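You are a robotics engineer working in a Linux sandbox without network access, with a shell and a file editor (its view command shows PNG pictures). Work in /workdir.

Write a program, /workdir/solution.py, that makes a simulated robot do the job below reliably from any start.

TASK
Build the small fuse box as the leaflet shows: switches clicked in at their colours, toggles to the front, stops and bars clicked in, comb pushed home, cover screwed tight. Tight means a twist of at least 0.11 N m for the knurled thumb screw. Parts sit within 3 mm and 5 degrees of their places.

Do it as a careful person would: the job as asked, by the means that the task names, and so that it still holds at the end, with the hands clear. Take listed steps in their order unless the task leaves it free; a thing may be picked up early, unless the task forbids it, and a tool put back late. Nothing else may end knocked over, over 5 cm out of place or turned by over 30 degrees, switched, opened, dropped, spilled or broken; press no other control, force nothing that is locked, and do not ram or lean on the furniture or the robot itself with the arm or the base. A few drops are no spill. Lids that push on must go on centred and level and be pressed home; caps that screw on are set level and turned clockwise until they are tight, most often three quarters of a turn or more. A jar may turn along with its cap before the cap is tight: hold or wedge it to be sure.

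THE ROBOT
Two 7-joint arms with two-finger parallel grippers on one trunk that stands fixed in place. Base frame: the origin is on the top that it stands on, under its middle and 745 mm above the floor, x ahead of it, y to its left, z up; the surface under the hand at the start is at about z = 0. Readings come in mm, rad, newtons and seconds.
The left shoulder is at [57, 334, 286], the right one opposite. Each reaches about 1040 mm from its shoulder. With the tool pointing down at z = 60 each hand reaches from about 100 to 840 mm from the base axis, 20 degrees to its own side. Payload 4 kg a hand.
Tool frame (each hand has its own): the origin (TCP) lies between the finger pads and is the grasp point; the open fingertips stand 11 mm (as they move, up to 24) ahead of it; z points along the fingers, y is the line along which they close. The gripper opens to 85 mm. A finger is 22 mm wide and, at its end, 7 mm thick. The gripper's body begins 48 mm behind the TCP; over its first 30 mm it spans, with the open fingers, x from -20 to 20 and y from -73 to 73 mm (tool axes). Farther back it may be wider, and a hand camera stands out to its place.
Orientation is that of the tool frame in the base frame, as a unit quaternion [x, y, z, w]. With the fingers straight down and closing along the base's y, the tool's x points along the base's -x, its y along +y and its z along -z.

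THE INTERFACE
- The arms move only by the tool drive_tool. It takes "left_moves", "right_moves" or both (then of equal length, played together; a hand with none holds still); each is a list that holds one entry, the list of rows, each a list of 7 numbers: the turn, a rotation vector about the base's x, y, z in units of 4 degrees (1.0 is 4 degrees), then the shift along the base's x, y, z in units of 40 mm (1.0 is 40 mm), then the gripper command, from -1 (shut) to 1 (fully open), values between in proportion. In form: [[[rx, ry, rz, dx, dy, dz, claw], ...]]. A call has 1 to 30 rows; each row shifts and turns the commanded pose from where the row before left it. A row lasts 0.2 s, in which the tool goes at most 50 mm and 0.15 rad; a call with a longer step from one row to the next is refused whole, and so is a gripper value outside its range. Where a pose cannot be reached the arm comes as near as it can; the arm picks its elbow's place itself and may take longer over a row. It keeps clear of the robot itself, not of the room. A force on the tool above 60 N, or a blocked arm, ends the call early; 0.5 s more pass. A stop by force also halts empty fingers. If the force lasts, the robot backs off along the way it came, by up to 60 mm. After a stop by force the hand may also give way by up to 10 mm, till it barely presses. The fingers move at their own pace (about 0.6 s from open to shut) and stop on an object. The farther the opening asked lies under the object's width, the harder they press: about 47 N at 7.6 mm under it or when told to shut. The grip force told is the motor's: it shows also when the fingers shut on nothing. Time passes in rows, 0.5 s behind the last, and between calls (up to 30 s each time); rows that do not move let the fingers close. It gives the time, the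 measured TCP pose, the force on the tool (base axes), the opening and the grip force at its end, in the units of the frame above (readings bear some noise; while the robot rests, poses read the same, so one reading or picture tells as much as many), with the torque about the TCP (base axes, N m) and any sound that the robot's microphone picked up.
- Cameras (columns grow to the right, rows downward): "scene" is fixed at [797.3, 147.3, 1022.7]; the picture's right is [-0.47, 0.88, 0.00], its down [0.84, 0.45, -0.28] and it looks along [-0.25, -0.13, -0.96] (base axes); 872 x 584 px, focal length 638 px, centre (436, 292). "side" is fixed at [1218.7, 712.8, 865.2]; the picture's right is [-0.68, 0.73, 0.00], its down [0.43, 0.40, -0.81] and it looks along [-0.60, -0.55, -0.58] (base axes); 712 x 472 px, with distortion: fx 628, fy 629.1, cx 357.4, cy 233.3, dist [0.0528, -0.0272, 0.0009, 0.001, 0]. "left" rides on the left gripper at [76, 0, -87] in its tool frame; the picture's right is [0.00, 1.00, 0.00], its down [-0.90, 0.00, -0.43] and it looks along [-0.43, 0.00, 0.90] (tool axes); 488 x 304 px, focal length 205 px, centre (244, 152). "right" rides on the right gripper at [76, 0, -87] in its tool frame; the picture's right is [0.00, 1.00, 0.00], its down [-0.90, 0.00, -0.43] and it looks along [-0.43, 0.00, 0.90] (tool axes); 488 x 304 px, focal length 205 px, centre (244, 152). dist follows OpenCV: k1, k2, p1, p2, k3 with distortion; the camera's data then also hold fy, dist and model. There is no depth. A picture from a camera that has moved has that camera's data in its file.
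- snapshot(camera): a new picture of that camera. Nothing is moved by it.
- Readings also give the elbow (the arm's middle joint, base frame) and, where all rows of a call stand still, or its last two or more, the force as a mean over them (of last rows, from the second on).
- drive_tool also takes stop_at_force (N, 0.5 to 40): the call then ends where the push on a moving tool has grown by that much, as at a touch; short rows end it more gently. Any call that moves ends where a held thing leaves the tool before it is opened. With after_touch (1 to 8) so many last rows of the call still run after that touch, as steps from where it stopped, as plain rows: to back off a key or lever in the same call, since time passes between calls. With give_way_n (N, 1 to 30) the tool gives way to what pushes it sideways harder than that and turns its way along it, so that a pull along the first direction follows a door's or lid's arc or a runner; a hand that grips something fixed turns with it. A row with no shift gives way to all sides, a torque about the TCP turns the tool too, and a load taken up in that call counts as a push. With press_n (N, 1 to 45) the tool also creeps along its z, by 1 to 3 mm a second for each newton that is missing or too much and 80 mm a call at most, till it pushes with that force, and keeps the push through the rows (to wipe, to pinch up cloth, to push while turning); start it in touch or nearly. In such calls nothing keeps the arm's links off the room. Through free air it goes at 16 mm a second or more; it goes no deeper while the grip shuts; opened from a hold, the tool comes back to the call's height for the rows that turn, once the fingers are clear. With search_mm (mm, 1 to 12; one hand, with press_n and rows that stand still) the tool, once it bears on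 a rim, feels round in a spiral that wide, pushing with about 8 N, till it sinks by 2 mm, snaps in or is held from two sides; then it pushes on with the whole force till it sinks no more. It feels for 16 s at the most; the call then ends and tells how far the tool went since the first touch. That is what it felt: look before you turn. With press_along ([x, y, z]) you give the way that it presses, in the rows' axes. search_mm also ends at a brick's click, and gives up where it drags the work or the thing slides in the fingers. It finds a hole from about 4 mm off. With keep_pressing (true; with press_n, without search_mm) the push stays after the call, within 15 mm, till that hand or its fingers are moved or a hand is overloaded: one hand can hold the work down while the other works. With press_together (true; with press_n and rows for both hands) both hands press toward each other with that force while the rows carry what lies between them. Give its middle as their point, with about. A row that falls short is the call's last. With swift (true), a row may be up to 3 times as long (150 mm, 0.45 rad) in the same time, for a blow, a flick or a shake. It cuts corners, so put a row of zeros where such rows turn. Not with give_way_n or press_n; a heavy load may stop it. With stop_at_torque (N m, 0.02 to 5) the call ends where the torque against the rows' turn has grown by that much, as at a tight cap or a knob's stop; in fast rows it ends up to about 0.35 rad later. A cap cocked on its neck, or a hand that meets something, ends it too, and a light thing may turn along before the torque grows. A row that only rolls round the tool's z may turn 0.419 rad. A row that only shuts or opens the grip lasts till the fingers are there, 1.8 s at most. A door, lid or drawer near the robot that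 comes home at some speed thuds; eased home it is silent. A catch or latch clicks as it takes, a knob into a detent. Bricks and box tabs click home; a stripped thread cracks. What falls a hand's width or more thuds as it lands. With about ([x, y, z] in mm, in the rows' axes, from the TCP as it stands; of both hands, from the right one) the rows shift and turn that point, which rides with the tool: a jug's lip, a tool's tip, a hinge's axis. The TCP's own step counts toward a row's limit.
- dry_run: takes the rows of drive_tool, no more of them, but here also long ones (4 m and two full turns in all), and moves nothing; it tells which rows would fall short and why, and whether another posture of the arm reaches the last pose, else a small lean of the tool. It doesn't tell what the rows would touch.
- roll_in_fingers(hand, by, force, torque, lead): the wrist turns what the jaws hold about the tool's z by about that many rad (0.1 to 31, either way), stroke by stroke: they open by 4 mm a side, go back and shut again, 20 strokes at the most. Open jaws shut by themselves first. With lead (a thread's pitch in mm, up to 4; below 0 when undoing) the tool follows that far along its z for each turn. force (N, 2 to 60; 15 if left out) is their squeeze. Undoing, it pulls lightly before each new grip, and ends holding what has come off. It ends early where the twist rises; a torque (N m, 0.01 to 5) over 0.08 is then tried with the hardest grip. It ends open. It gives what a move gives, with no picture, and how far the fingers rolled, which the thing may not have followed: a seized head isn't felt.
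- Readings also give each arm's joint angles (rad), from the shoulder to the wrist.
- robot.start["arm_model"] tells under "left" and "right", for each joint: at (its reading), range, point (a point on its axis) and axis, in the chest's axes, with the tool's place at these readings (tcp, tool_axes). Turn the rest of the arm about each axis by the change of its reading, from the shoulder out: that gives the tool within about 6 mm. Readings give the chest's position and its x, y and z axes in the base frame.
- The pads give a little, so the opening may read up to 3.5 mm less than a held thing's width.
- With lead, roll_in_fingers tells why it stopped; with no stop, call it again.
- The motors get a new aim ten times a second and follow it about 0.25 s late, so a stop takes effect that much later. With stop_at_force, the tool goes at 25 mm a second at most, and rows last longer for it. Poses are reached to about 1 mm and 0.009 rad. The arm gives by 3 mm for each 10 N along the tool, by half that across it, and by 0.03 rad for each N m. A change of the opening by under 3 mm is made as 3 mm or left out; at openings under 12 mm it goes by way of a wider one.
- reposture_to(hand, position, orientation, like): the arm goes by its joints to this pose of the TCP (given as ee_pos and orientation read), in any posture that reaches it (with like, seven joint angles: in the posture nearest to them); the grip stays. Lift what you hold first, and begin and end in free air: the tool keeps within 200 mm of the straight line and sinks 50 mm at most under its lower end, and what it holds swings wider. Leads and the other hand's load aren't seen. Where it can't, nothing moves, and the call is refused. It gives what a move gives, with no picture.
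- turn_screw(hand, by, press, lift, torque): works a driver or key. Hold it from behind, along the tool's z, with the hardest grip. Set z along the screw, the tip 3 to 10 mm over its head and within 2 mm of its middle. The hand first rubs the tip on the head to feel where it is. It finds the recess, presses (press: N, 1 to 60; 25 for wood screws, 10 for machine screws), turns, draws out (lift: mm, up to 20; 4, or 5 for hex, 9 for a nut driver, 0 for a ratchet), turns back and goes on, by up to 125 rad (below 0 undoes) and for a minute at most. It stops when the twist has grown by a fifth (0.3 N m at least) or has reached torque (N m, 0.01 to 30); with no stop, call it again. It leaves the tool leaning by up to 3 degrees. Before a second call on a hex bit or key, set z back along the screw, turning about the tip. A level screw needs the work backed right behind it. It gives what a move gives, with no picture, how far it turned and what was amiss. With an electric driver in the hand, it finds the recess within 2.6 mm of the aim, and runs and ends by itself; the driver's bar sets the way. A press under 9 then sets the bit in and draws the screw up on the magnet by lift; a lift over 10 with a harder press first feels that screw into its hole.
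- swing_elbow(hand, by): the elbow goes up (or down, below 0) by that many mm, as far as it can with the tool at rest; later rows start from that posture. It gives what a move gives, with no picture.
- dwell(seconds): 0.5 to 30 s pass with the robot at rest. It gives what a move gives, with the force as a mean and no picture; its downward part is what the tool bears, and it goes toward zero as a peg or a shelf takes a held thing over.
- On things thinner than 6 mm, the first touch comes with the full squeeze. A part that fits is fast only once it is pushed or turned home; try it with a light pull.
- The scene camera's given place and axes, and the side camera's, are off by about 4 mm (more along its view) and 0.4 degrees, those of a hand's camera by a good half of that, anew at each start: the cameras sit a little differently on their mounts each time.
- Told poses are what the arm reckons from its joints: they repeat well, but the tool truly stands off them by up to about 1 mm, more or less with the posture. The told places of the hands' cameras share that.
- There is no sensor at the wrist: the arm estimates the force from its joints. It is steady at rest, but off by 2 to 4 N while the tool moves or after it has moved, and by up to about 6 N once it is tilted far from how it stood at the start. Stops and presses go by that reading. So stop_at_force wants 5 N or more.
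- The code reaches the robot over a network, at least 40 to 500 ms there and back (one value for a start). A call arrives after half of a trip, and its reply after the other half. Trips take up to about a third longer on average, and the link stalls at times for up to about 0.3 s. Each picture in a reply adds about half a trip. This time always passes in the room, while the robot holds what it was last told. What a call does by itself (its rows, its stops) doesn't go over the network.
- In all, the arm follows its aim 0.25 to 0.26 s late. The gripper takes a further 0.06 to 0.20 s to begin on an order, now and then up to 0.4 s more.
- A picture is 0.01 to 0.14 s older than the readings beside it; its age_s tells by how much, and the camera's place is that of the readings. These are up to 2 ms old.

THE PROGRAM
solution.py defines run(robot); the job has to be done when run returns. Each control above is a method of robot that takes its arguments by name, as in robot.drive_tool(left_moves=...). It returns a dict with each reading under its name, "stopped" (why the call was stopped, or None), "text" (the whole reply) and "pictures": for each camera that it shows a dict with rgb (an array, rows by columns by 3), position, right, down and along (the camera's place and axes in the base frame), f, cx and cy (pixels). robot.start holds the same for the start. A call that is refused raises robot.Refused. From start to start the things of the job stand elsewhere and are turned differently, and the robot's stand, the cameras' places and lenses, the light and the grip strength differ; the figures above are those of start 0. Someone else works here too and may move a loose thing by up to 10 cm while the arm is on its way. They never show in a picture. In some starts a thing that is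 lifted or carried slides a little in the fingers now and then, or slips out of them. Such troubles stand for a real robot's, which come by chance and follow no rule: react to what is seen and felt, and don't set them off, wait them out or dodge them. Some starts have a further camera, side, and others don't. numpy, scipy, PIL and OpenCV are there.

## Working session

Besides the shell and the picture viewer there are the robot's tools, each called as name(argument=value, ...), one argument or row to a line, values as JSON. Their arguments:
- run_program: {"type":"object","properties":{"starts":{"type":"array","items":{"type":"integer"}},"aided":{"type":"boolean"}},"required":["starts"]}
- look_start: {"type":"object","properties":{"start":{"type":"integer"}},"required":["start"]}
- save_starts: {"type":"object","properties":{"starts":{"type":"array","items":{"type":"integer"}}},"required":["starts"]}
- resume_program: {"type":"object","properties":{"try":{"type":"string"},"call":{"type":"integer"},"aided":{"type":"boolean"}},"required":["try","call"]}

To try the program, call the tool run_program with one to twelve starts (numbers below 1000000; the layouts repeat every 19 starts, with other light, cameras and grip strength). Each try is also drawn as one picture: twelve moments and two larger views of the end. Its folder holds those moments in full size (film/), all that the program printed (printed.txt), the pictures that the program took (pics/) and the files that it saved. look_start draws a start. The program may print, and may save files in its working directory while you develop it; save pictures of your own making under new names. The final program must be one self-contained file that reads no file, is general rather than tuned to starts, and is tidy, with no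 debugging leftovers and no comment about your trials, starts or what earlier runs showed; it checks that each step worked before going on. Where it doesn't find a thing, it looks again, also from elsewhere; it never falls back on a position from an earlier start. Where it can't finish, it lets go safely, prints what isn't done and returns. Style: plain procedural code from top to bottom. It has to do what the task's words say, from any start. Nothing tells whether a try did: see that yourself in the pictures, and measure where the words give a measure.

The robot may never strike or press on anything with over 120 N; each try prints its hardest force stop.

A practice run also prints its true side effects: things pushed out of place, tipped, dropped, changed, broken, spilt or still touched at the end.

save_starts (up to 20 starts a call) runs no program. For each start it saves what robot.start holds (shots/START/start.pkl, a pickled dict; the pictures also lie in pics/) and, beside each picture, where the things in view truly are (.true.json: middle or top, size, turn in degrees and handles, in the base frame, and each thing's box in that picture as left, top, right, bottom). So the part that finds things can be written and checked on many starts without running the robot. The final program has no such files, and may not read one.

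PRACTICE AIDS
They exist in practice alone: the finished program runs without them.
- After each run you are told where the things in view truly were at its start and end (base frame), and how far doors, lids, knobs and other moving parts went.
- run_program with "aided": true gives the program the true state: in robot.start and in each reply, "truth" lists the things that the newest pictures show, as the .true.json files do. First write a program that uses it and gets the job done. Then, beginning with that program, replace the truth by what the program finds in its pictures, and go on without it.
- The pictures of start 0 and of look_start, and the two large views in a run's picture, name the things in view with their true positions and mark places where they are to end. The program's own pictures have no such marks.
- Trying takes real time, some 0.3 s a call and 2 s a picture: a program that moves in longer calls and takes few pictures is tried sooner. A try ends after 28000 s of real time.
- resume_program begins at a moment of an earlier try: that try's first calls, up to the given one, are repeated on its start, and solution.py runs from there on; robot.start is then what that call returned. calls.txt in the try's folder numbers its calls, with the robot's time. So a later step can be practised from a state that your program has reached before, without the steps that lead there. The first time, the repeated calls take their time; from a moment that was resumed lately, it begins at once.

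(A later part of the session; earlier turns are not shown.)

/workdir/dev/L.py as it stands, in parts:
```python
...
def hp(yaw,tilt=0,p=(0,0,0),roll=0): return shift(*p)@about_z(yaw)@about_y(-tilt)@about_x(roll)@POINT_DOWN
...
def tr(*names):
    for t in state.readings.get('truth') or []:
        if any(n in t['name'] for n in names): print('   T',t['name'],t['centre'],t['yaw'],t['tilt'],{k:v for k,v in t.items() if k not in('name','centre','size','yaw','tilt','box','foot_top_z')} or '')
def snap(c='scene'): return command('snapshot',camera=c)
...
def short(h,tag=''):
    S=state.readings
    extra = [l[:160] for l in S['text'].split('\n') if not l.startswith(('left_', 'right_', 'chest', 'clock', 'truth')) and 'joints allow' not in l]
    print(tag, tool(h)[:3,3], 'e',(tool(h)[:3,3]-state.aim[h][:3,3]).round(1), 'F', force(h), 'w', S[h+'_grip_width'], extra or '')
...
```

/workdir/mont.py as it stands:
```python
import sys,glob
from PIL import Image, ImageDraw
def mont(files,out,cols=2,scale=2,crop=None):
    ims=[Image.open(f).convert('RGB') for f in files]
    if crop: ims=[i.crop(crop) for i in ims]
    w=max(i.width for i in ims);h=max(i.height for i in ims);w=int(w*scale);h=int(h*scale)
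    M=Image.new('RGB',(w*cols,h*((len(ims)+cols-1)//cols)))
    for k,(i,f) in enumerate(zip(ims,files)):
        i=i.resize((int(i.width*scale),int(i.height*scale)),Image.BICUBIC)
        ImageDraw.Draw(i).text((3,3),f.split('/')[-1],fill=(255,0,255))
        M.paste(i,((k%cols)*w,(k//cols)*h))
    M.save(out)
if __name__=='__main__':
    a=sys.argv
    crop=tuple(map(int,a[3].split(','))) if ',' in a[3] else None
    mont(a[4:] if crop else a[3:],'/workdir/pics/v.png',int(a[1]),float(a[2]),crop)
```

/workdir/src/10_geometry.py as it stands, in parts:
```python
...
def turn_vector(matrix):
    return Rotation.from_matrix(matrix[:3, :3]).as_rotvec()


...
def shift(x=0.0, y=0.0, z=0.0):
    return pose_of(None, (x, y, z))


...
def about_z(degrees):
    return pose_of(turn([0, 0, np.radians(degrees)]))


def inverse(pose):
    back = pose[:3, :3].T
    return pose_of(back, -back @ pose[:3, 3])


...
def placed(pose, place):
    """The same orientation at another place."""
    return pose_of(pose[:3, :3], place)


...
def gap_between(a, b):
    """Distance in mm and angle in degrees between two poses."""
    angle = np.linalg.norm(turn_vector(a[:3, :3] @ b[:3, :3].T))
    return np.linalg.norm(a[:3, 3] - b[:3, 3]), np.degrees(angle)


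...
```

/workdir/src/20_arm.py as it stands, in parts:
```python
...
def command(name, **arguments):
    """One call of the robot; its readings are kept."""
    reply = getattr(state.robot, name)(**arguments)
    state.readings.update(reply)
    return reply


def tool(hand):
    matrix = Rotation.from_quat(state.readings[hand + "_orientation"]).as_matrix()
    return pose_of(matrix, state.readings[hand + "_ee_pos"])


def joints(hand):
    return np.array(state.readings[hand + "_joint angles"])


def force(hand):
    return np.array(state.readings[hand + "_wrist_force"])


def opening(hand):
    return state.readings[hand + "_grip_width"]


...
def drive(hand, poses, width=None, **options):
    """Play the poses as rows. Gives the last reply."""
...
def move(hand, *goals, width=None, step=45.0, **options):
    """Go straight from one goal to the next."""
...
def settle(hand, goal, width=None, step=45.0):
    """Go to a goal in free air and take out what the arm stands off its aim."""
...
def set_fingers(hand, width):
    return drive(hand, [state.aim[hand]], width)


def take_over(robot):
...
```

View /workdir/pics/v.png

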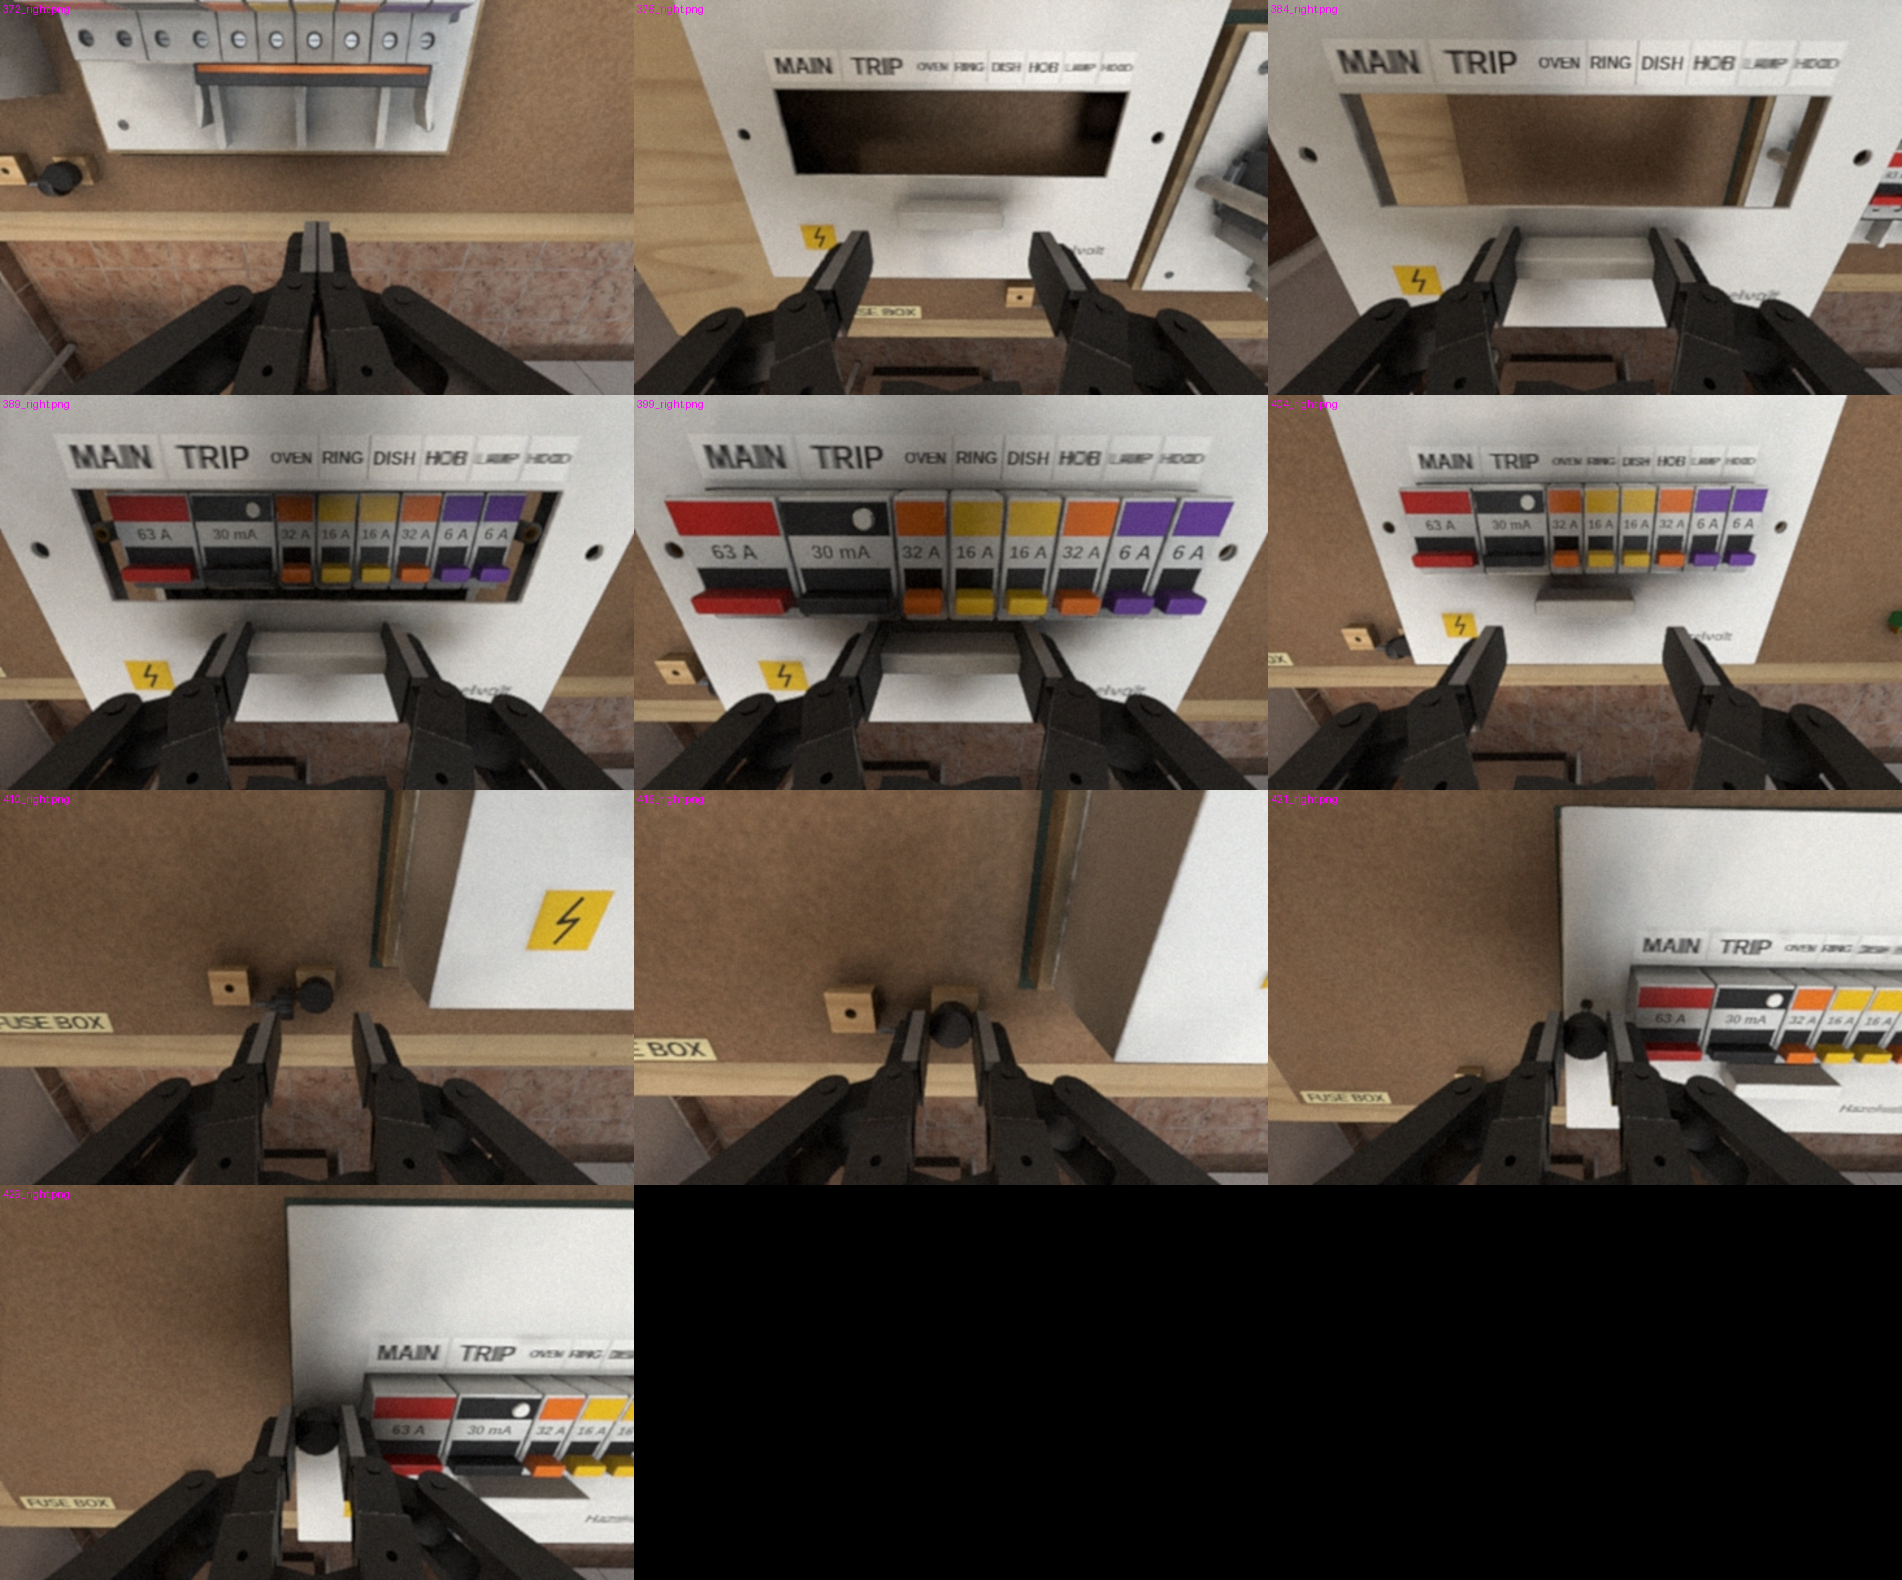

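```bash
cd /workdir
tail -2 runs/017_start15/calls.txt
cat > solution.py <<'EOF'
import sys; sys.path.insert(0, '/workdir/dev')
from L import *
import pickle
def txt(): return [l[:300] for l in state.readings['text'].split('\n') if not l.startswith(('left_', 'right_', 'chest', 'clock', 'truth'))]
def run(robot):
    if 'arm_model' not in robot.start: robot.start['arm_model']=pickle.load(open('/workdir/shots/15/start.pkl','rb'))['arm_model']
    take_over(robot)
    h='right'; state.width[h]=0
    a=tool(h); state.aim[h]=shift(0,0,-2)@a
    move(h,a); move(h,a@about_z(90)); short(h,'turned'); snap(h); tr('screw')
    set_fingers(h,30)
    T=placed(a@about_z(90),(439.3,-174.8,82.8+5.2+4+24))
    settle(h,T); snap(h); print(joints(h))
    for i in range(8):
        r=command('roll_in_fingers',hand=h,by=[1.0,3.2,6.28,6.28,6.28,6.28,6.28,6.28][i],force=15,torque=0.15,lead=1.0)
        print(r['clock'],tool(h)[:3,3],joints(h)[6],force(h),r['right_ft_torque'],opening(h),txt(), [k for k in r if not k.startswith(('left','right'))] if i==0 else '')
        snap(h); tr('screw','base')
        if r['stopped']: break
EOF
```

```text
377 563.0 s drive_tool
378 563.4 s snapshot
```

resume_program(
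  try="017_start15",
  call=378,
  aided=true,
)

```text
start 15: the program ran to its end; ended at 611 s after 14 calls; force stops 0; side effects: fusebox leaflet is still touched; picture: runs/018_start15/film.png
truly, at the start (base frame, mm): fuse box base middle [443.0, -60.0, 46.0], turned 90.0 degrees; busbar comb middle [554.0, -395.0, 16.0], turned 90.0 degrees; fuse box cover middle [407.0, -350.0, 43.0], turned 90.0 degrees; main switch middle [467.0, 175.0, 46.0], turned 90.0 degrees; earth trip middle [467.0, 243.0, 46.0], turned 90.0 degrees; orange breaker middle [350.0, 115.0, 46.0], turned 90.0 degrees; yellow breaker middle [350.0, 165.0, 46.0], turned 90.0 degrees; yellow breaker middle [467.0, 115.0, 46.0], turned 90.0 degrees; orange breaker middle [350.0, 265.0, 46.0], turned 90.0 degrees; purple breaker middle [350.0, 215.0, 46.0], turned 90.0 degrees; purple breaker middle [350.0, 315.0, 46.0], turned 90.0 degrees; rail end stop middle [446.0, 315.0, 26.0], turned 180.0 degrees; rail end stop middle [488.0, 315.0, 26.0], turned 180.0 degrees; neutral bar middle [555.0, 155.0, 20.0], turned 90.0 degrees; earth bar middle [546.0, 280.0, 16.0], turned 93.0 degrees; knurled thumb screw middle [560.0, -270.0, 22.0], turned 148.0 degrees
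truly, at the end (base frame, mm): fuse box base middle [501.0, -72.0, 46.0], turned 59.0 degrees; busbar comb middle [548.0, -70.0, 56.0], turned 59.0 degrees; fuse box cover middle [502.0, -72.0, 67.0], turned 59.0 degrees; main switch middle [461.0, -131.0, 72.0], turned 59.0 degrees; earth trip middle [479.0, -100.0, 72.0], turned 59.0 degrees; orange breaker middle [493.0, -78.0, 72.0], turned 59.0 degrees; yellow breaker middle [511.0, -47.0, 72.0], turned 59.0 degrees; yellow breaker middle [502.0, -62.0, 72.0], turned 59.0 degrees; orange breaker middle [520.0, -31.0, 72.0], turned 59.0 degrees; purple breaker middle [530.0, -16.0, 72.0], turned 59.0 degrees; purple breaker middle [539.0, 0.0, 72.0], turned 59.0 degrees; rail end stop middle [546.0, 11.0, 52.0], turned -121.0 degrees; neutral bar middle [411.0, -76.0, 44.0], turned 59.0 degrees; earth bar middle [548.0, 280.0, 16.0], turned 94.0 degrees; knurled thumb screw middle [572.0, -259.0, 20.0], turned 179.0 degrees; knurled thumb screw middle [439.0, -167.0, 88.0], turned 33.0 degrees
turned [ 440.4 -172.4  114. ] e [ 1.6  2.7 -0.1] F [ 1.7  4.1 -1.7] w 21.2 
   T knurled thumb screw [572.0, -259.0, 20.0] 179.0 90 
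[ 0.03  0.55 -0.52  1.9   0.38  0.79  0.83]
582.7 [ 438.2 -174.4  116.3] 0.019 [ 0.   1.  -0.9] [0.04, 0.13, -0.18] 31.9 ['fingers rolled: 0.995', 'strokes: 1'] ['stopped', 'text', 'clock', 'chest position', 'chest axes', 'fingers rolled', 'strokes', 'truth', 'pictures']
   T fuse box base [509.0, -83.0, 46.0] 55.0 0 
   T knurled thumb screw [572.0, -259.0, 20.0] 179.0 90 
593.2 [ 441.9 -172.1  115.8] -2.555 [-0.8  0.8  0.7] [-0.25, -0.16, -0.08] 31.9 ['fingers rolled: 3.194', 'strokes: 2'] 
   T fuse box base [509.0, -83.0, 46.0] 55.0 0 
   T knurled thumb screw [572.0, -259.0, 20.0] 179.0 90 
609.5 [ 444.5 -177.3  119.9] -3.068 [ 1.2  0.4 -0.8] [-0.14, 0.17, -0.11] 31.9 ['the right upper arm leant on something, up to 56 N', 'hardest press of base, trunk or arm so far: 51 N', 'stops so far: 1', 'stopped: the arm was blocked (upper arm on something outside); the commanded pose is now the measured one', 'fingers rolled: 0.716', 'strokes: 2'] 
   T fuse box base [501.0, -72.0, 46.0] 59.0 0 
   T knurled thumb screw [572.0, -259.0, 20.0] 179.0 90
```

```bash
cd /workdir; cat runs/018_start15/printed.txt | cut -c1-700 | head -16;  python3 mont.py 3 1.3 $(ls runs/018_start15/pics/*_right.png | head -9)
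```

```text
turned [ 440.4 -172.4  114. ] e [ 1.6  2.7 -0.1] F [ 1.7  4.1 -1.7] w 21.2 
   T knurled thumb screw [572.0, -259.0, 20.0] 179.0 90 
[ 0.03  0.55 -0.52  1.9   0.38  0.79  0.83]
582.7 [ 438.2 -174.4  116.3] 0.019 [ 0.   1.  -0.9] [0.04, 0.13, -0.18] 31.9 ['fingers rolled: 0.995', 'strokes: 1'] ['stopped', 'text', 'clock', 'chest position', 'chest axes', 'fingers rolled', 'strokes', 'truth', 'pictures']
   T fuse box base [509.0, -83.0, 46.0] 55.0 0 
   T knurled thumb screw [572.0, -259.0, 20.0] 179.0 90 
593.2 [ 441.9 -172.1  115.8] -2.555 [-0.8  0.8  0.7] [-0.25, -0.16, -0.08] 31.9 ['fingers rolled: 3.194', 'strokes: 2'] 
   T fuse box base [509.0, -83.0, 46.0] 55.0 0 
   T knurled thumb screw [572.0, -259.0, 20.0] 179.0 90 
609.5 [ 444.5 -177.3  119.9] -3.068 [ 1.2  0.4 -0.8] [-0.14, 0.17, -0.11] 31.9 ['the right upper arm leant on something, up to 56 N', 'hardest press of base, trunk or arm so far: 51 N', 'stops so far: 1', 'stopped: the arm was blocked (upper arm on something outside); the commanded pose is now the measured one', 'fingers rolled: 0.716', 'strokes: 2'] 
   T fuse box base [501.0, -72.0, 46.0] 59.0 0 
   T knurled thumb screw [572.0, -259.0, 20.0] 179.0 90 
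```

View /workdir/pics/v.png

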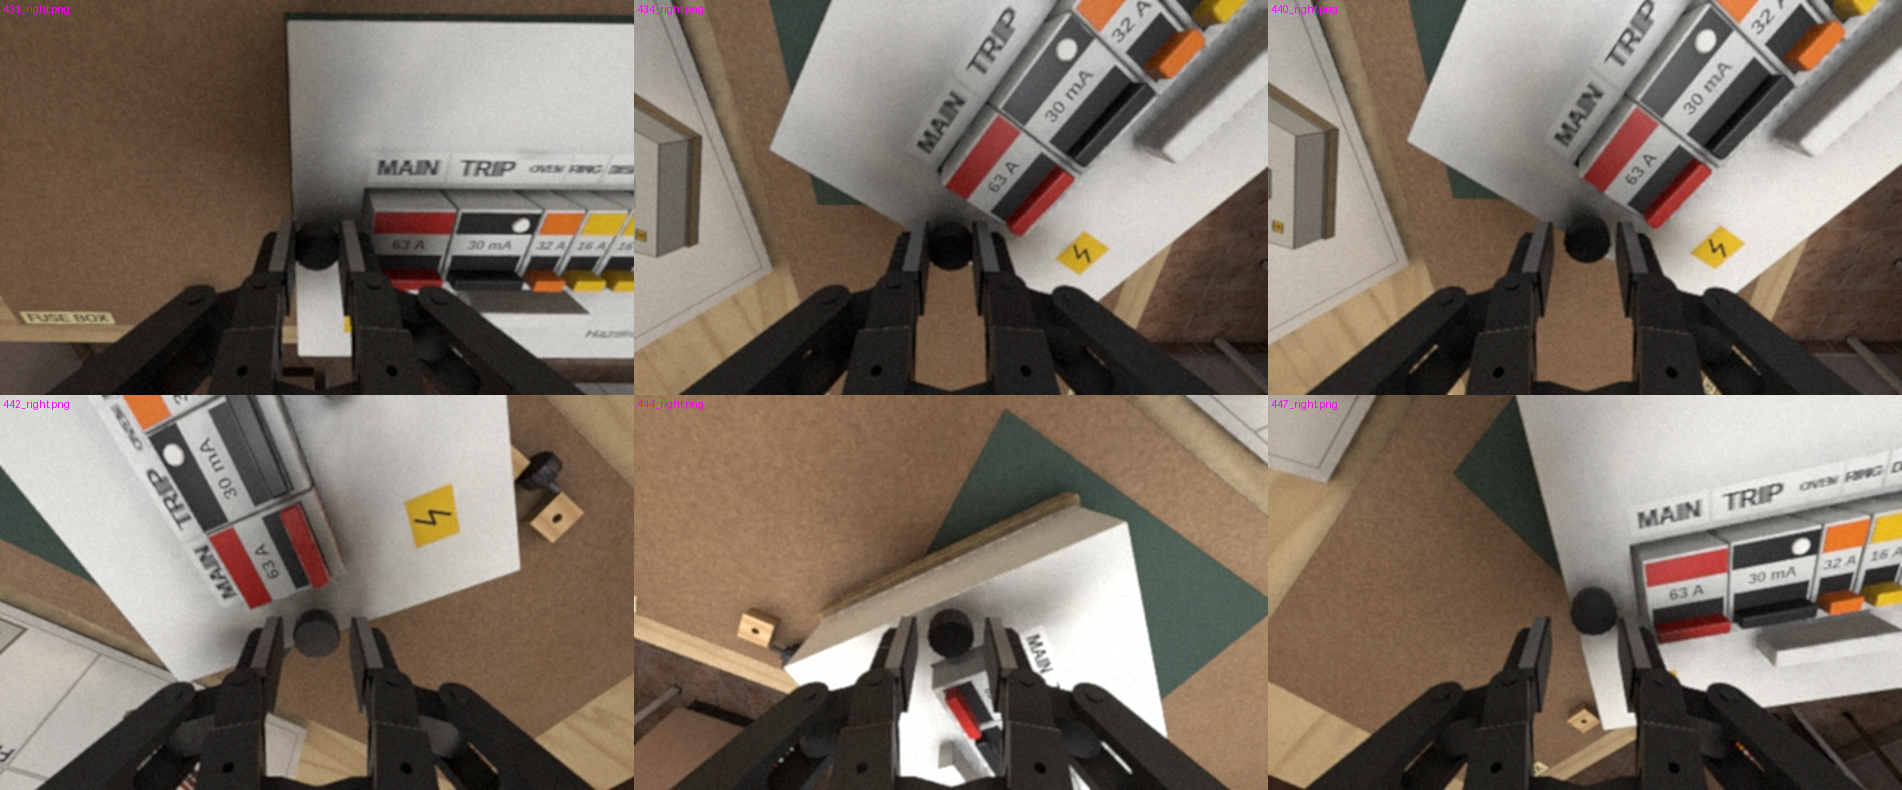

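```bash
cd /workdir
cat > solution.py <<'EOF'
import sys; sys.path.insert(0, '/workdir/dev')
from L import *
import pickle
def txt(): return [l[:300] for l in state.readings['text'].split('\n') if not l.startswith(('left_', 'right_', 'chest', 'clock', 'truth'))]
def find(name,near):
    ts=[t for t in state.readings['truth'] if name in t['name'] and np.hypot(t['centre'][0]-near[0],t['centre'][1]-near[1])<40]
    return [(t['centre'],t['yaw']) for t in ts]
def run(robot):
    if 'arm_model' not in robot.start: robot.start['arm_model']=pickle.load(open('/workdir/shots/15/start.pkl','rb'))['arm_model']
    take_over(robot)
    h='right'; state.width[h]=0
    a=tool(h); state.aim[h]=shift(0,0,-2)@a
    move(h,a); set_fingers(h,25); move(h,shift(0,0,40)@a); set_fingers(h,28)
    T=placed(a@about_z(90),(439.5,-175.3,82.8+5.2+3+24))
    move(h,shift(0,0,40)@T); snap(h); snap(); print(find('screw',(440,-175)),find('base',(440,-60)), len(state.readings['truth']))
    settle(h,T@about_z(-30)); snap(h); print(joints(h))
    for i in range(24):
        drive(h,[T@about_z(-30)],0); t0=state.readings['right_ft_torque']
        r=drive(h,[T@about_z(x)@shift(0,0,1.5) for x in np.arange(-20,31,10)],0,stop_at_torque=0.16)
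        print(i,r['clock'],tool(h)[:3,3],round(np.degrees(turn_vector(inverse(T)@tool(h))[2]),1),force(h),t0[2],r['right_ft_torque'][2],opening(h),txt())
        stop=r['stopped']
        set_fingers(h,28); move(h,T@about_z(-30))
        if i%3==0 or stop: snap(h); print('     ',find('screw',(440,-175)),find('base',(440,-60)))
        if stop and i>3: break
    move(h,shift(0,0,60)@T); snap(h); snap(); print(find('screw',(440,-175)),find('base',(440,-60)))
EOF
```

```text
(no output)
```

resume_program(
  try="017_start15",
  call=378,
  aided=true,
)

```text
start 15: the program ran to its end; ended at 636 s after 42 calls; force stops 0; side effects: none; picture: runs/019_start15/film.png
truly, at the start (base frame, mm): fuse box base middle [443.0, -60.0, 46.0], turned 90.0 degrees; busbar comb middle [554.0, -395.0, 16.0], turned 90.0 degrees; fuse box cover middle [407.0, -350.0, 43.0], turned 90.0 degrees; main switch middle [467.0, 175.0, 46.0], turned 90.0 degrees; earth trip middle [467.0, 243.0, 46.0], turned 90.0 degrees; orange breaker middle [350.0, 115.0, 46.0], turned 90.0 degrees; yellow breaker middle [350.0, 165.0, 46.0], turned 90.0 degrees; yellow breaker middle [467.0, 115.0, 46.0], turned 90.0 degrees; orange breaker middle [350.0, 265.0, 46.0], turned 90.0 degrees; purple breaker middle [350.0, 215.0, 46.0], turned 90.0 degrees; purple breaker middle [350.0, 315.0, 46.0], turned 90.0 degrees; rail end stop middle [446.0, 315.0, 26.0], turned 180.0 degrees; rail end stop middle [488.0, 315.0, 26.0], turned 180.0 degrees; neutral bar middle [555.0, 155.0, 20.0], turned 90.0 degrees; earth bar middle [546.0, 280.0, 16.0], turned 93.0 degrees; knurled thumb screw middle [560.0, -270.0, 22.0], turned 148.0 degrees
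truly, at the end (base frame, mm): fuse box base middle [445.0, -62.0, 46.0], turned 90.0 degrees; fuse box cover middle [445.0, -62.0, 67.0], turned 90.0 degrees; main switch middle [440.0, -134.0, 72.0], turned 90.0 degrees; earth trip middle [440.0, -98.0, 72.0], turned 90.0 degrees; orange breaker middle [440.0, -71.0, 72.0], turned 90.0 degrees; yellow breaker middle [440.0, -35.0, 72.0], turned 90.0 degrees; yellow breaker middle [440.0, -53.0, 72.0], turned 90.0 degrees; orange breaker middle [440.0, -17.0, 72.0], turned 90.0 degrees; purple breaker middle [440.0, 1.0, 72.0], turned 90.0 degrees; purple breaker middle [440.0, 19.0, 72.0], turned 89.0 degrees; earth bar middle [547.0, 280.0, 16.0], turned 94.0 degrees; knurled thumb screw middle [572.0, -259.0, 20.0], turned 179.0 degrees; knurled thumb screw middle [440.0, -175.0, 89.0], turned 109.0 degrees; fuse box kit board middle [450.0, -60.0, 11.0], turned 90.0 degrees; fuse box leaflet middle [178.0, -58.0, 133.0], turned 91.0 degrees
[([440.0, -175.0, 89.0], 77.0)] [([445.0, -62.0, 46.0], 90.0)] 15
[-0.07  0.6  -0.67  1.9   0.49  0.82  1.24]
0 584.1 [ 439.8 -174.7  114.4] 29.7 [1.3 3.6 1.9] -0.08 -0.04 21.2 ["right joints allow a turn about the tool's z of: [4.887, -3.491]"]
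      [([440.0, -175.0, 89.0], 16.0)] [([445.0, -62.0, 46.0], 90.0)]
1 593.1 [ 439.5 -175.1  114.8] -0.9 [1.6 0.4 0.8] -0.11 -0.1 21.2 ["right joints allow a turn about the tool's z of: [5.411, -2.967]", 'stopped in row 4 (right hand): the torque grew by the amount asked; the commanded pose is now the measured one']
      [([440.0, -175.0, 89.0], -13.0)] [([445.0, -62.0, 46.0], 90.0)]
2 600.7 [ 439.2 -175.7  115. ] 30.0 [-1.7 -0.8  4.8] 0.01 -0.1 21.2 ["right joints allow a turn about the tool's z of: [4.887, -3.491]"]
3 608.9 [ 439.2 -175.4  115.1] 30.0 [1.1 0.6 3.9] -0.04 -0.07 21.2 ["right joints allow a turn about the tool's z of: [4.887, -3.491]"]
      [([440.0, -175.0, 89.0], -133.0)] [([445.0, -62.0, 46.0], 90.0)]
4 618.1 [ 439.4 -175.3  114.9] 30.2 [ 0.4 -0.2  3.1] -0.07 -0.2 21.2 ["right joints allow a turn about the tool's z of: [4.887, -3.491]"]
5 626.9 [ 439.3 -175.3  114.8] 28.3 [0.2 0.7 0.4] -0.17 -0.02 21.2 ["right joints allow a turn about the tool's z of: [4.887, -3.491]", 'stopped in row 6 (right hand): the torque grew by the amount asked; the commanded pose is now the measured one']
      [([440.0, -175.0, 89.0], 109.0)] [([445.0, -62.0, 46.0], 90.0)]
[([440.0, -175.0, 89.0], 109.0)] [([445.0, -62.0, 46.0], 90.0)]
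```

```bash
cd /workdir; cat runs/019_start15/printed.txt | cut -c1-400 | head -16;  python3 mont.py 3 1.3 $(ls runs/019_start15/pics/*_right.png | head -9)
```

```text
[([440.0, -175.0, 89.0], 77.0)] [([445.0, -62.0, 46.0], 90.0)] 15
[-0.07  0.6  -0.67  1.9   0.49  0.82  1.24]
0 584.1 [ 439.8 -174.7  114.4] 29.7 [1.3 3.6 1.9] -0.08 -0.04 21.2 ["right joints allow a turn about the tool's z of: [4.887, -3.491]"]
      [([440.0, -175.0, 89.0], 16.0)] [([445.0, -62.0, 46.0], 90.0)]
1 593.1 [ 439.5 -175.1  114.8] -0.9 [1.6 0.4 0.8] -0.11 -0.1 21.2 ["right joints allow a turn about the tool's z of: [5.411, -2.967]", 'stopped in row 4 (right hand): the torque grew by the amount asked; the commanded pose is now the measured one']
      [([440.0, -175.0, 89.0], -13.0)] [([445.0, -62.0, 46.0], 90.0)]
2 600.7 [ 439.2 -175.7  115. ] 30.0 [-1.7 -0.8  4.8] 0.01 -0.1 21.2 ["right joints allow a turn about the tool's z of: [4.887, -3.491]"]
3 608.9 [ 439.2 -175.4  115.1] 30.0 [1.1 0.6 3.9] -0.04 -0.07 21.2 ["right joints allow a turn about the tool's z of: [4.887, -3.491]"]
      [([440.0, -175.0, 89.0], -133.0)] [([445.0, -62.0, 46.0], 90.0)]
4 618.1 [ 439.4 -175.3  114.9] 30.2 [ 0.4 -0.2  3.1] -0.07 -0.2 21.2 ["right joints allow a turn about the tool's z of: [4.887, -3.491]"]
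5 626.9 [ 439.3 -175.3  114.8] 28.3 [0.2 0.7 0.4] -0.17 -0.02 21.2 ["right joints allow a turn about the tool's z of: [4.887, -3.491]", 'stopped in row 6 (right hand): the torque grew by the amount asked; the commanded pose is now the measured one']
      [([440.0, -175.0, 89.0], 109.0)] [([445.0, -62.0, 46.0], 90.0)]
[([440.0, -175.0, 89.0], 109.0)] [([445.0, -62.0, 46.0], 90.0)]
```

View /workdir/pics/v.png

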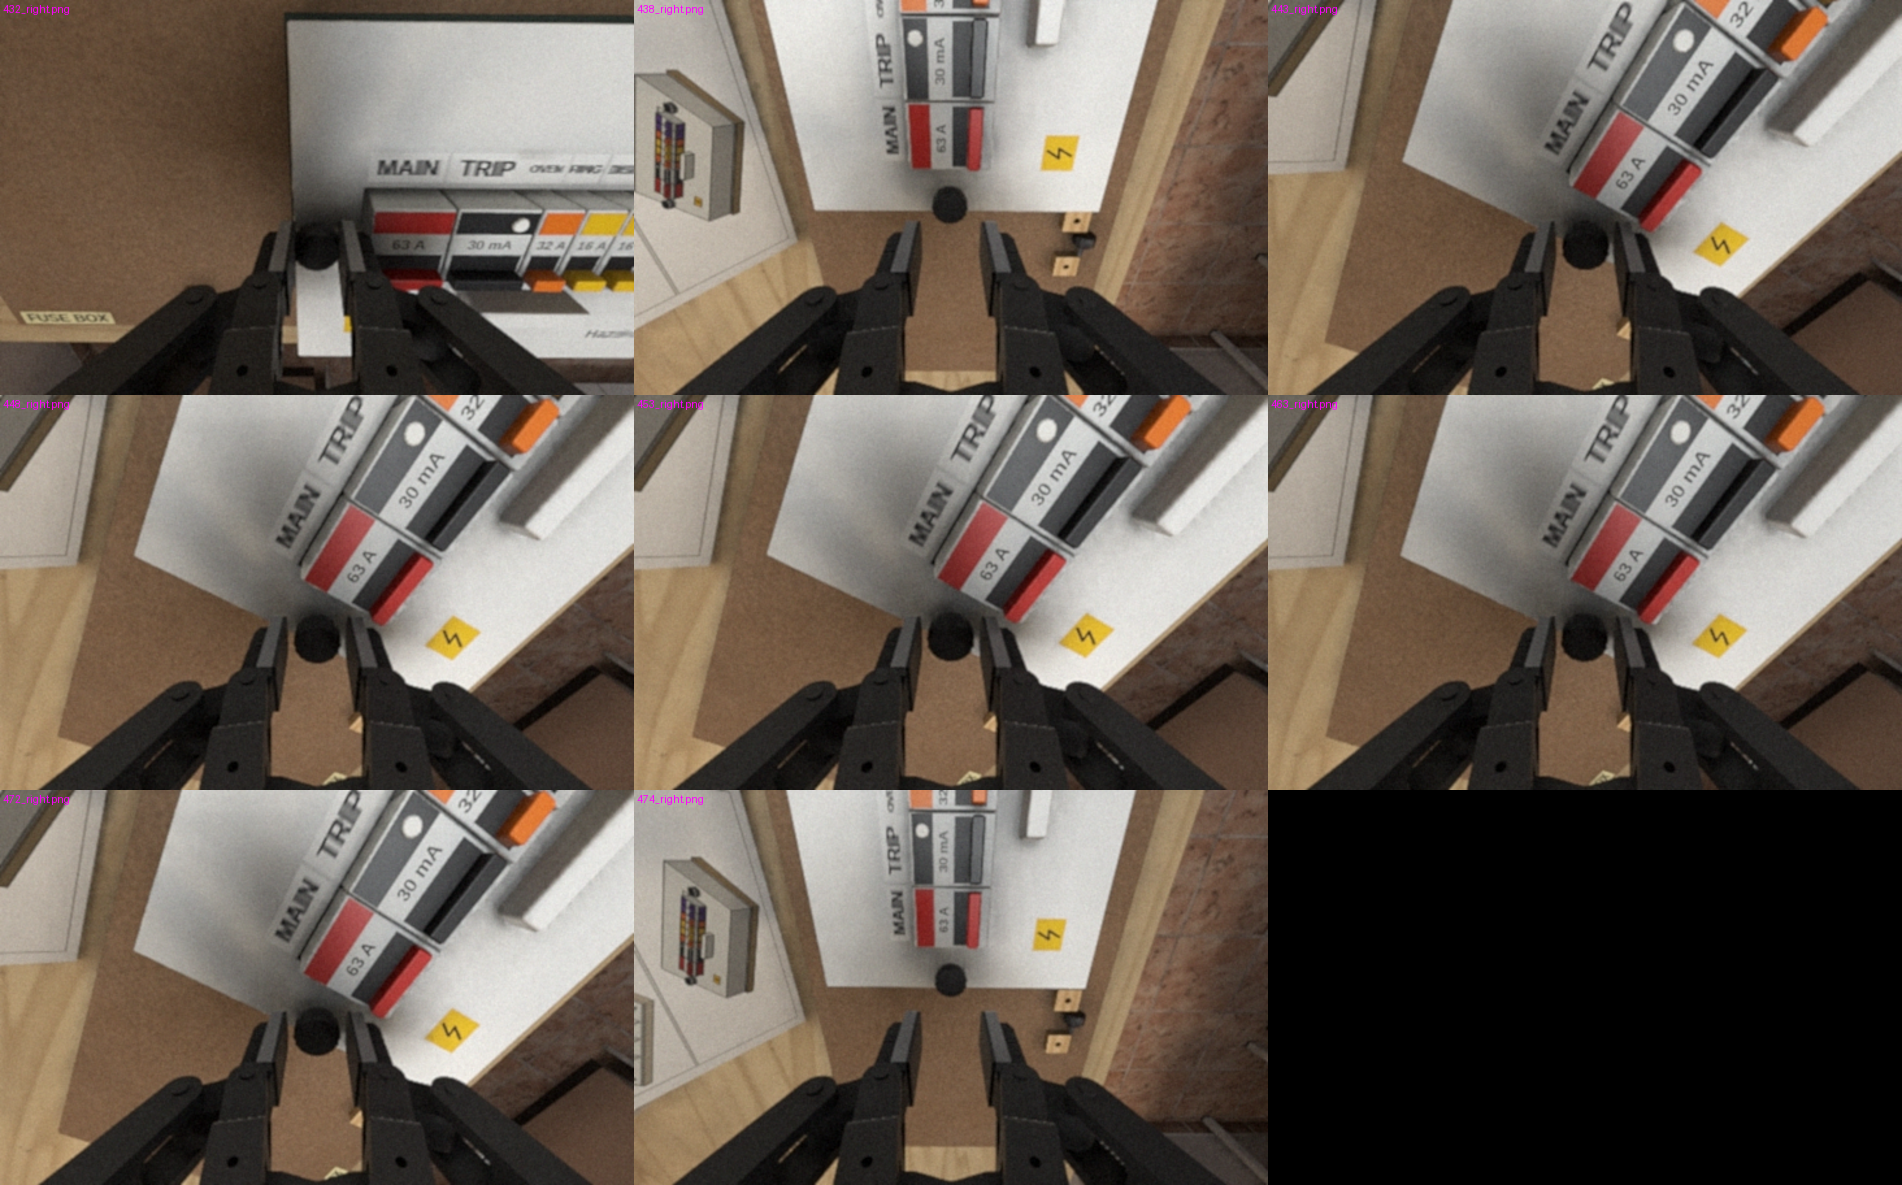

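```bash
cd /workdir; tail -4 runs/019_start15/calls.txt
cat > solution.py <<'EOF'
import sys; sys.path.insert(0, '/workdir/dev')
from L import *
import pickle
def txt(): return [l[:300] for l in state.readings['text'].split('\n') if not l.startswith(('left_', 'right_', 'chest', 'clock', 'truth')) and 'allow' not in l]
def find(name,near):
    ts=[t for t in state.readings['truth'] if name in t['name'] and np.hypot(t['centre'][0]-near[0],t['centre'][1]-near[1])<40]
    return [(t['centre'],t['yaw']) for t in ts]
def run(robot):
    if 'arm_model' not in robot.start: robot.start['arm_model']=pickle.load(open('/workdir/shots/15/start.pkl','rb'))['arm_model']
    take_over(robot)
    h='right'; state.width[h]=28
    T=hp(-90,0,(439.5,-175.3,82.8+5.2+2+24))
    print(gap_between(placed(T,tool(h)[:3,3]),tool(h)))
    settle(h,T@about_z(-30)); snap(h)
    for i in range(48):
        drive(h,[T@about_z(-30)],0); t0=state.readings['right_ft_torque']
        r=drive(h,[T@about_z(x)@shift(0,0,1.0) for x in (-10,10,30)],0)
        line=(i,r['clock'],tool(h)[2,3],round(np.degrees(turn_vector(inverse(T)@tool(h))[2]),1),force(h),t0[2],r['right_ft_torque'][2],opening(h),txt())
        set_fingers(h,28); drive(h,[T@about_z(x) for x in (10,-10,-30)])
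        snap(h); b=find('base',(440,-60)); print(*line,find('screw',(440,-175)),b[0][1] if b else None)
        if 'heard' in r['text'] or not b or abs(b[0][1]-90)>4: break
    move(h,shift(0,0,60)@T); snap(h); snap(); print(find('screw',(440,-175)),find('base',(440,-60)))
EOF
```

```text
417 632.0 s snapshot
418 634.0 s drive_tool
419 634.5 s snapshot
420 635.3 s snapshot
```

resume_program(
  try="019_start15",
  call=420,
  aided=true,
)

```text
start 15: the program ran to its end; ended at 993 s after 247 calls; force stops 0; side effects: none; picture: runs/020_start15/film.png
truly, at the start (base frame, mm): fuse box base middle [443.0, -60.0, 46.0], turned 90.0 degrees; busbar comb middle [554.0, -395.0, 16.0], turned 90.0 degrees; fuse box cover middle [407.0, -350.0, 43.0], turned 90.0 degrees; main switch middle [467.0, 175.0, 46.0], turned 90.0 degrees; earth trip middle [467.0, 243.0, 46.0], turned 90.0 degrees; orange breaker middle [350.0, 115.0, 46.0], turned 90.0 degrees; yellow breaker middle [350.0, 165.0, 46.0], turned 90.0 degrees; yellow breaker middle [467.0, 115.0, 46.0], turned 90.0 degrees; orange breaker middle [350.0, 265.0, 46.0], turned 90.0 degrees; purple breaker middle [350.0, 215.0, 46.0], turned 90.0 degrees; purple breaker middle [350.0, 315.0, 46.0], turned 90.0 degrees; rail end stop middle [446.0, 315.0, 26.0], turned 180.0 degrees; rail end stop middle [488.0, 315.0, 26.0], turned 180.0 degrees; neutral bar middle [555.0, 155.0, 20.0], turned 90.0 degrees; earth bar middle [546.0, 280.0, 16.0], turned 93.0 degrees; knurled thumb screw middle [560.0, -270.0, 22.0], turned 148.0 degrees
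truly, at the end (base frame, mm): fuse box base middle [445.0, -62.0, 46.0], turned 90.0 degrees; fuse box cover middle [445.0, -62.0, 67.0], turned 90.0 degrees; main switch middle [440.0, -134.0, 72.0], turned 90.0 degrees; earth trip middle [440.0, -98.0, 72.0], turned 90.0 degrees; orange breaker middle [440.0, -71.0, 72.0], turned 90.0 degrees; yellow breaker middle [440.0, -35.0, 72.0], turned 90.0 degrees; yellow breaker middle [440.0, -53.0, 72.0], turned 90.0 degrees; orange breaker middle [440.0, -17.0, 72.0], turned 89.0 degrees; purple breaker middle [440.0, 1.0, 72.0], turned 90.0 degrees; purple breaker middle [440.0, 19.0, 72.0], turned 89.0 degrees; earth bar middle [548.0, 280.0, 16.0], turned 94.0 degrees; knurled thumb screw middle [572.0, -259.0, 20.0], turned 179.0 degrees; knurled thumb screw middle [439.0, -175.0, 85.0], turned -47.0 degrees; fuse box kit board middle [450.0, -60.0, 11.0], turned 90.0 degrees; fuse box leaflet middle [178.0, -58.0, 133.0], turned 91.0 degrees
0
22 801.7 113.8 30.5 [ 1.3 -0.3  1.7] -0.04 -0.02 21.2 [] [([440.0, -175.0, 86.0], 164.0)] 90.0
23 809.2 113.9 30.5 [-1.1 -2.6  3.9] -0.03 -0.08 21.2 [] [([440.0, -175.0, 86.0], 103.0)] 90.0
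24 816.4 114.1 30.3 [ 0.4 -1.5  3.5] -0.09 -0.09 21.2 [] [([440.0, -175.0, 85.0], 43.0)] 90.0
25 823.8 113.9 30.4 [-0.7 -0.3  3.2] -0.08 -0.09 21.2 [] [([440.0, -175.0, 85.0], -17.0)] 90.0
26 830.9 114.1 30.4 [ 0.1 -1.7  3.9] -0.12 -0.12 21.2 [] [([440.0, -175.0, 85.0], -77.0)] 90.0
27 838.0 113.8 30.3 [-0.1 -1.3  3.1] 0.01 -0.13 21.2 [] [([440.0, -175.0, 85.0], -137.0)] 90.0
28 845.0 113.9 30.7 [-0.7 -1.9  3.6] -0.03 -0.1 21.2 [] [([440.0, -175.0, 85.0], 163.0)] 90.0
29 851.9 114.2 30.3 [-0.5 -1.3  3.5] 0.03 -0.05 21.2 [] [([440.0, -175.0, 85.0], 102.0)] 90.0
30 859.0 114.4 29.9 [-1.1 -1.1  2.9] -0.05 0.19 21.2 [] [([440.0, -175.0, 85.0], 43.0)] 90.0
31 866.8 114.1 29.6 [ 0.8 -0.6  1.4] -0.01 0.35 22.0 [] [([440.0, -175.0, 85.0], -6.0)] 90.0
32 873.9 114.0 29.3 [ 1.5 -0.4  2.9] -0.03 0.35 21.5 [] [([440.0, -175.0, 85.0], -11.0)] 90.0
33 880.9 113.5 29.4 [0.7 0.4 3.4] 0.0 0.24 21.2 [] [([440.0, -175.0, 85.0], -14.0)] 90.0
34 887.8 113.6 29.8 [-0.1 -1.2  3.3] -0.18 0.24 21.2 [] [([440.0, -175.0, 85.0], -16.0)] 90.0
35 895.1 113.2 29.7 [ 0.9 -0.4 -0.2] 0.06 0.11 21.5 [] [([440.0, -175.0, 85.0], -18.0)] 90.0
36 902.0 113.2 30.0 [ 0.5 -0.7 -0.2] -0.08 0.04 21.5 [] [([440.0, -175.0, 85.0], -20.0)] 90.0
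37 909.3 113.5 29.9 [-0.7 -1.5  3.4] -0.14 0.13 21.5 [] [([440.0, -175.0, 85.0], -22.0)] 90.0
38 916.5 113.6 29.9 [ 0.  -2.3  0.5] -0.11 0.25 22.0 [] [([440.0, -175.0, 85.0], -25.0)] 90.0
39 923.8 113.1 29.9 [ 0.  -0.2  0.5] -0.06 0.09 22.0 [] [([440.0, -175.0, 85.0], -27.0)] 90.0
40 931.0 113.9 29.7 [1.1 1.  1.6] -0.17 0.27 22.0 [] [([440.0, -175.0, 85.0], -29.0)] 90.0
41 938.2 113.9 29.3 [ 0.3 -1.1  2.8] -0.09 0.31 22.0 [] [([440.0, -175.0, 85.0], -32.0)] 90.0
42 946.1 113.8 29.4 [ 1.2 -0.3  2.7] -0.21 0.29 22.0 [] [([440.0, -175.0, 85.0], -35.0)] 90.0
43 953.2 113.5 29.6 [ 1.9 -1.3  3. ] -0.04 0.33 21.5 [] [([440.0, -175.0, 85.0], -38.0)] 90.0
44 960.7 114.0 29.3 [ 1.6 -1.2  3.8] -0.06 0.33 21.5 [] [([440.0, -175.0, 85.0], -40.0)] 90.0
45 967.9 113.2 29.6 [-0.6  0.5  1.7] -0.03 0.46 21.2 [] [([440.0, -175.0, 85.0], -43.0)] 90.0
46 976.2 113.6 29.7 [3.6 0.8 2.5] -0.05 0.33 21.2 [] [([439.0, -175.0, 85.0], -45.0)] 90.0
47 983.9 114.1 29.9 [ 4.8 -0.3  2.4] -0.1 0.12 21.2 [] [([439.0, -175.0, 85.0], -47.0)] 90.0
[([439.0, -175.0, 85.0], -47.0)] [([445.0, -62.0, 46.0], 90.0)]
```

```bash
cd /workdir; cat runs/020_start15/printed.txt | cut -c1-200 | head -30
```

```text
(np.float64(0.0), np.float64(0.458433019382798))
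0 643.5 114.0 30.5 [-2.   0.1  2.2] 0.0 -0.02 21.5 [] [([440.0, -175.0, 88.0], 48.0)] 90.0
1 650.7 114.5 30.2 [ 0.5 -0.4  3.1] 0.05 -0.07 21.5 [] [([440.0, -175.0, 88.0], -12.0)] 90.0
2 658.1 113.7 30.3 [-0.5 -0.6  2.5] -0.03 -0.01 21.5 [] [([440.0, -175.0, 88.0], -73.0)] 90.0
3 665.2 113.7 30.3 [-0.1 -1.6  2.5] 0.02 -0.07 21.2 [] [([440.0, -175.0, 88.0], -133.0)] 90.0
4 672.4 114.0 30.4 [ 0.8 -0.7  2.5] -0.11 -0.06 21.2 [] [([440.0, -175.0, 88.0], 167.0)] 90.0
5 679.5 113.9 30.3 [-0.7 -0.6  1.8] 0.03 -0.06 21.2 [] [([440.0, -175.0, 88.0], 106.0)] 90.0
6 687.0 114.1 30.5 [-1.3 -1.1  2.2] -0.12 -0.1 21.2 [] [([440.0, -175.0, 88.0], 46.0)] 90.0
7 694.4 113.8 30.3 [-0.4 -1.1  2.4] -0.03 -0.12 21.2 [] [([440.0, -175.0, 88.0], -14.0)] 90.0
8 701.3 114.0 30.5 [-0.5  0.   2.5] -0.01 -0.13 21.2 [] [([440.0, -175.0, 87.0], -74.0)] 90.0
9 708.5 114.1 30.7 [-0.8 -0.9  1.4] -0.07 -0.14 21.2 [] [([440.0, -175.0, 87.0], -135.0)] 90.0
10 715.7 114.4 30.3 [-0.7 -0.6  3.5] -0.1 0.07 21.2 [] [([440.0, -175.0, 87.0], 165.0)] 90.0
11 723.1 113.4 30.5 [ 0.7 -0.7  2.7] -0.08 -0.04 21.2 [] [([440.0, -175.0, 87.0], 105.0)] 90.0
12 730.1 113.6 30.5 [ 0.8 -0.7  3.6] -0.03 0.03 21.2 [] [([440.0, -175.0, 87.0], 45.0)] 90.0
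13 737.4 113.9 30.6 [-1.6 -1.2  2.2] -0.08 -0.13 21.2 [] [([440.0, -175.0, 87.0], -15.0)] 90.0
14 744.4 113.9 30.4 [ 0.3 -0.2  3. ] -0.16 0.02 21.2 [] [([440.0, -175.0, 87.0], -75.0)] 90.0
15 751.9 113.5 30.5 [ 0.7 -0.9  3. ] 0.03 -0.16 21.2 [] [([440.0, -175.0, 87.0], -135.0)] 90.0
16 759.0 113.8 30.4 [-0.3 -1.   1.3] 0.02 -0.07 21.2 [] [([440.0, -175.0, 86.0], 164.0)] 90.0
17 766.4 113.7 30.3 [-1.1 -1.3  3.3] -0.09 -0.05 21.2 [] [([440.0, -175.0, 86.0], 104.0)] 90.0
18 773.9 113.9 30.4 [ 0.  -0.2  3.7] -0.05 -0.06 21.2 [] [([440.0, -175.0, 86.0], 44.0)] 90.0
19 781.2 114.1 30.4 [1.7 0.  3.6] -0.05 -0.01 21.2 [] [([440.0, -175.0, 86.0], -16.0)] 90.0
20 788.0 113.8 30.3 [-0.9 -0.9  2.6] -0.05 -0.02 21.2 [] [([440.0, -175.0, 86.0], -76.0)] 90.0
21 794.7 113.8 30.4 [ 0.  -0.9  1.8] -0.17 -0.13 21.2 [] [([440.0, -175.0, 86.0], -136.0)] 90.0
22 801.7 113.8 30.5 [ 1.3 -0.3  1.7] -0.04 -0.02 21.2 [] [([440.0, -175.0, 86.0], 164.0)] 90.0
23 809.2 113.9 30.5 [-1.1 -2.6  3.9] -0.03 -0.08 21.2 [] [([440.0, -175.0, 86.0], 103.0)] 90.0
24 816.4 114.1 30.3 [ 0.4 -1.5  3.5] -0.09 -0.09 21.2 [] [([440.0, -175.0, 85.0], 43.0)] 90.0
25 823.8 113.9 30.4 [-0.7 -0.3  3.2] -0.08 -0.09 21.2 [] [([440.0, -175.0, 85.0], -17.0)] 90.0
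26 830.9 114.1 30.4 [ 0.1 -1.7  3.9] -0.12 -0.12 21.2 [] [([440.0, -175.0, 85.0], -77.0)] 90.0
27 838.0 113.8 30.3 [-0.1 -1.3  3.1] 0.01 -0.13 21.2 [] [([440.0, -175.0, 85.0], -137.0)] 90.0
28 845.0 113.9 30.7 [-0.7 -1.9  3.6] -0.03 -0.1 21.2 [] [([440.0, -175.0, 85.0], 163.0)] 90.0
```

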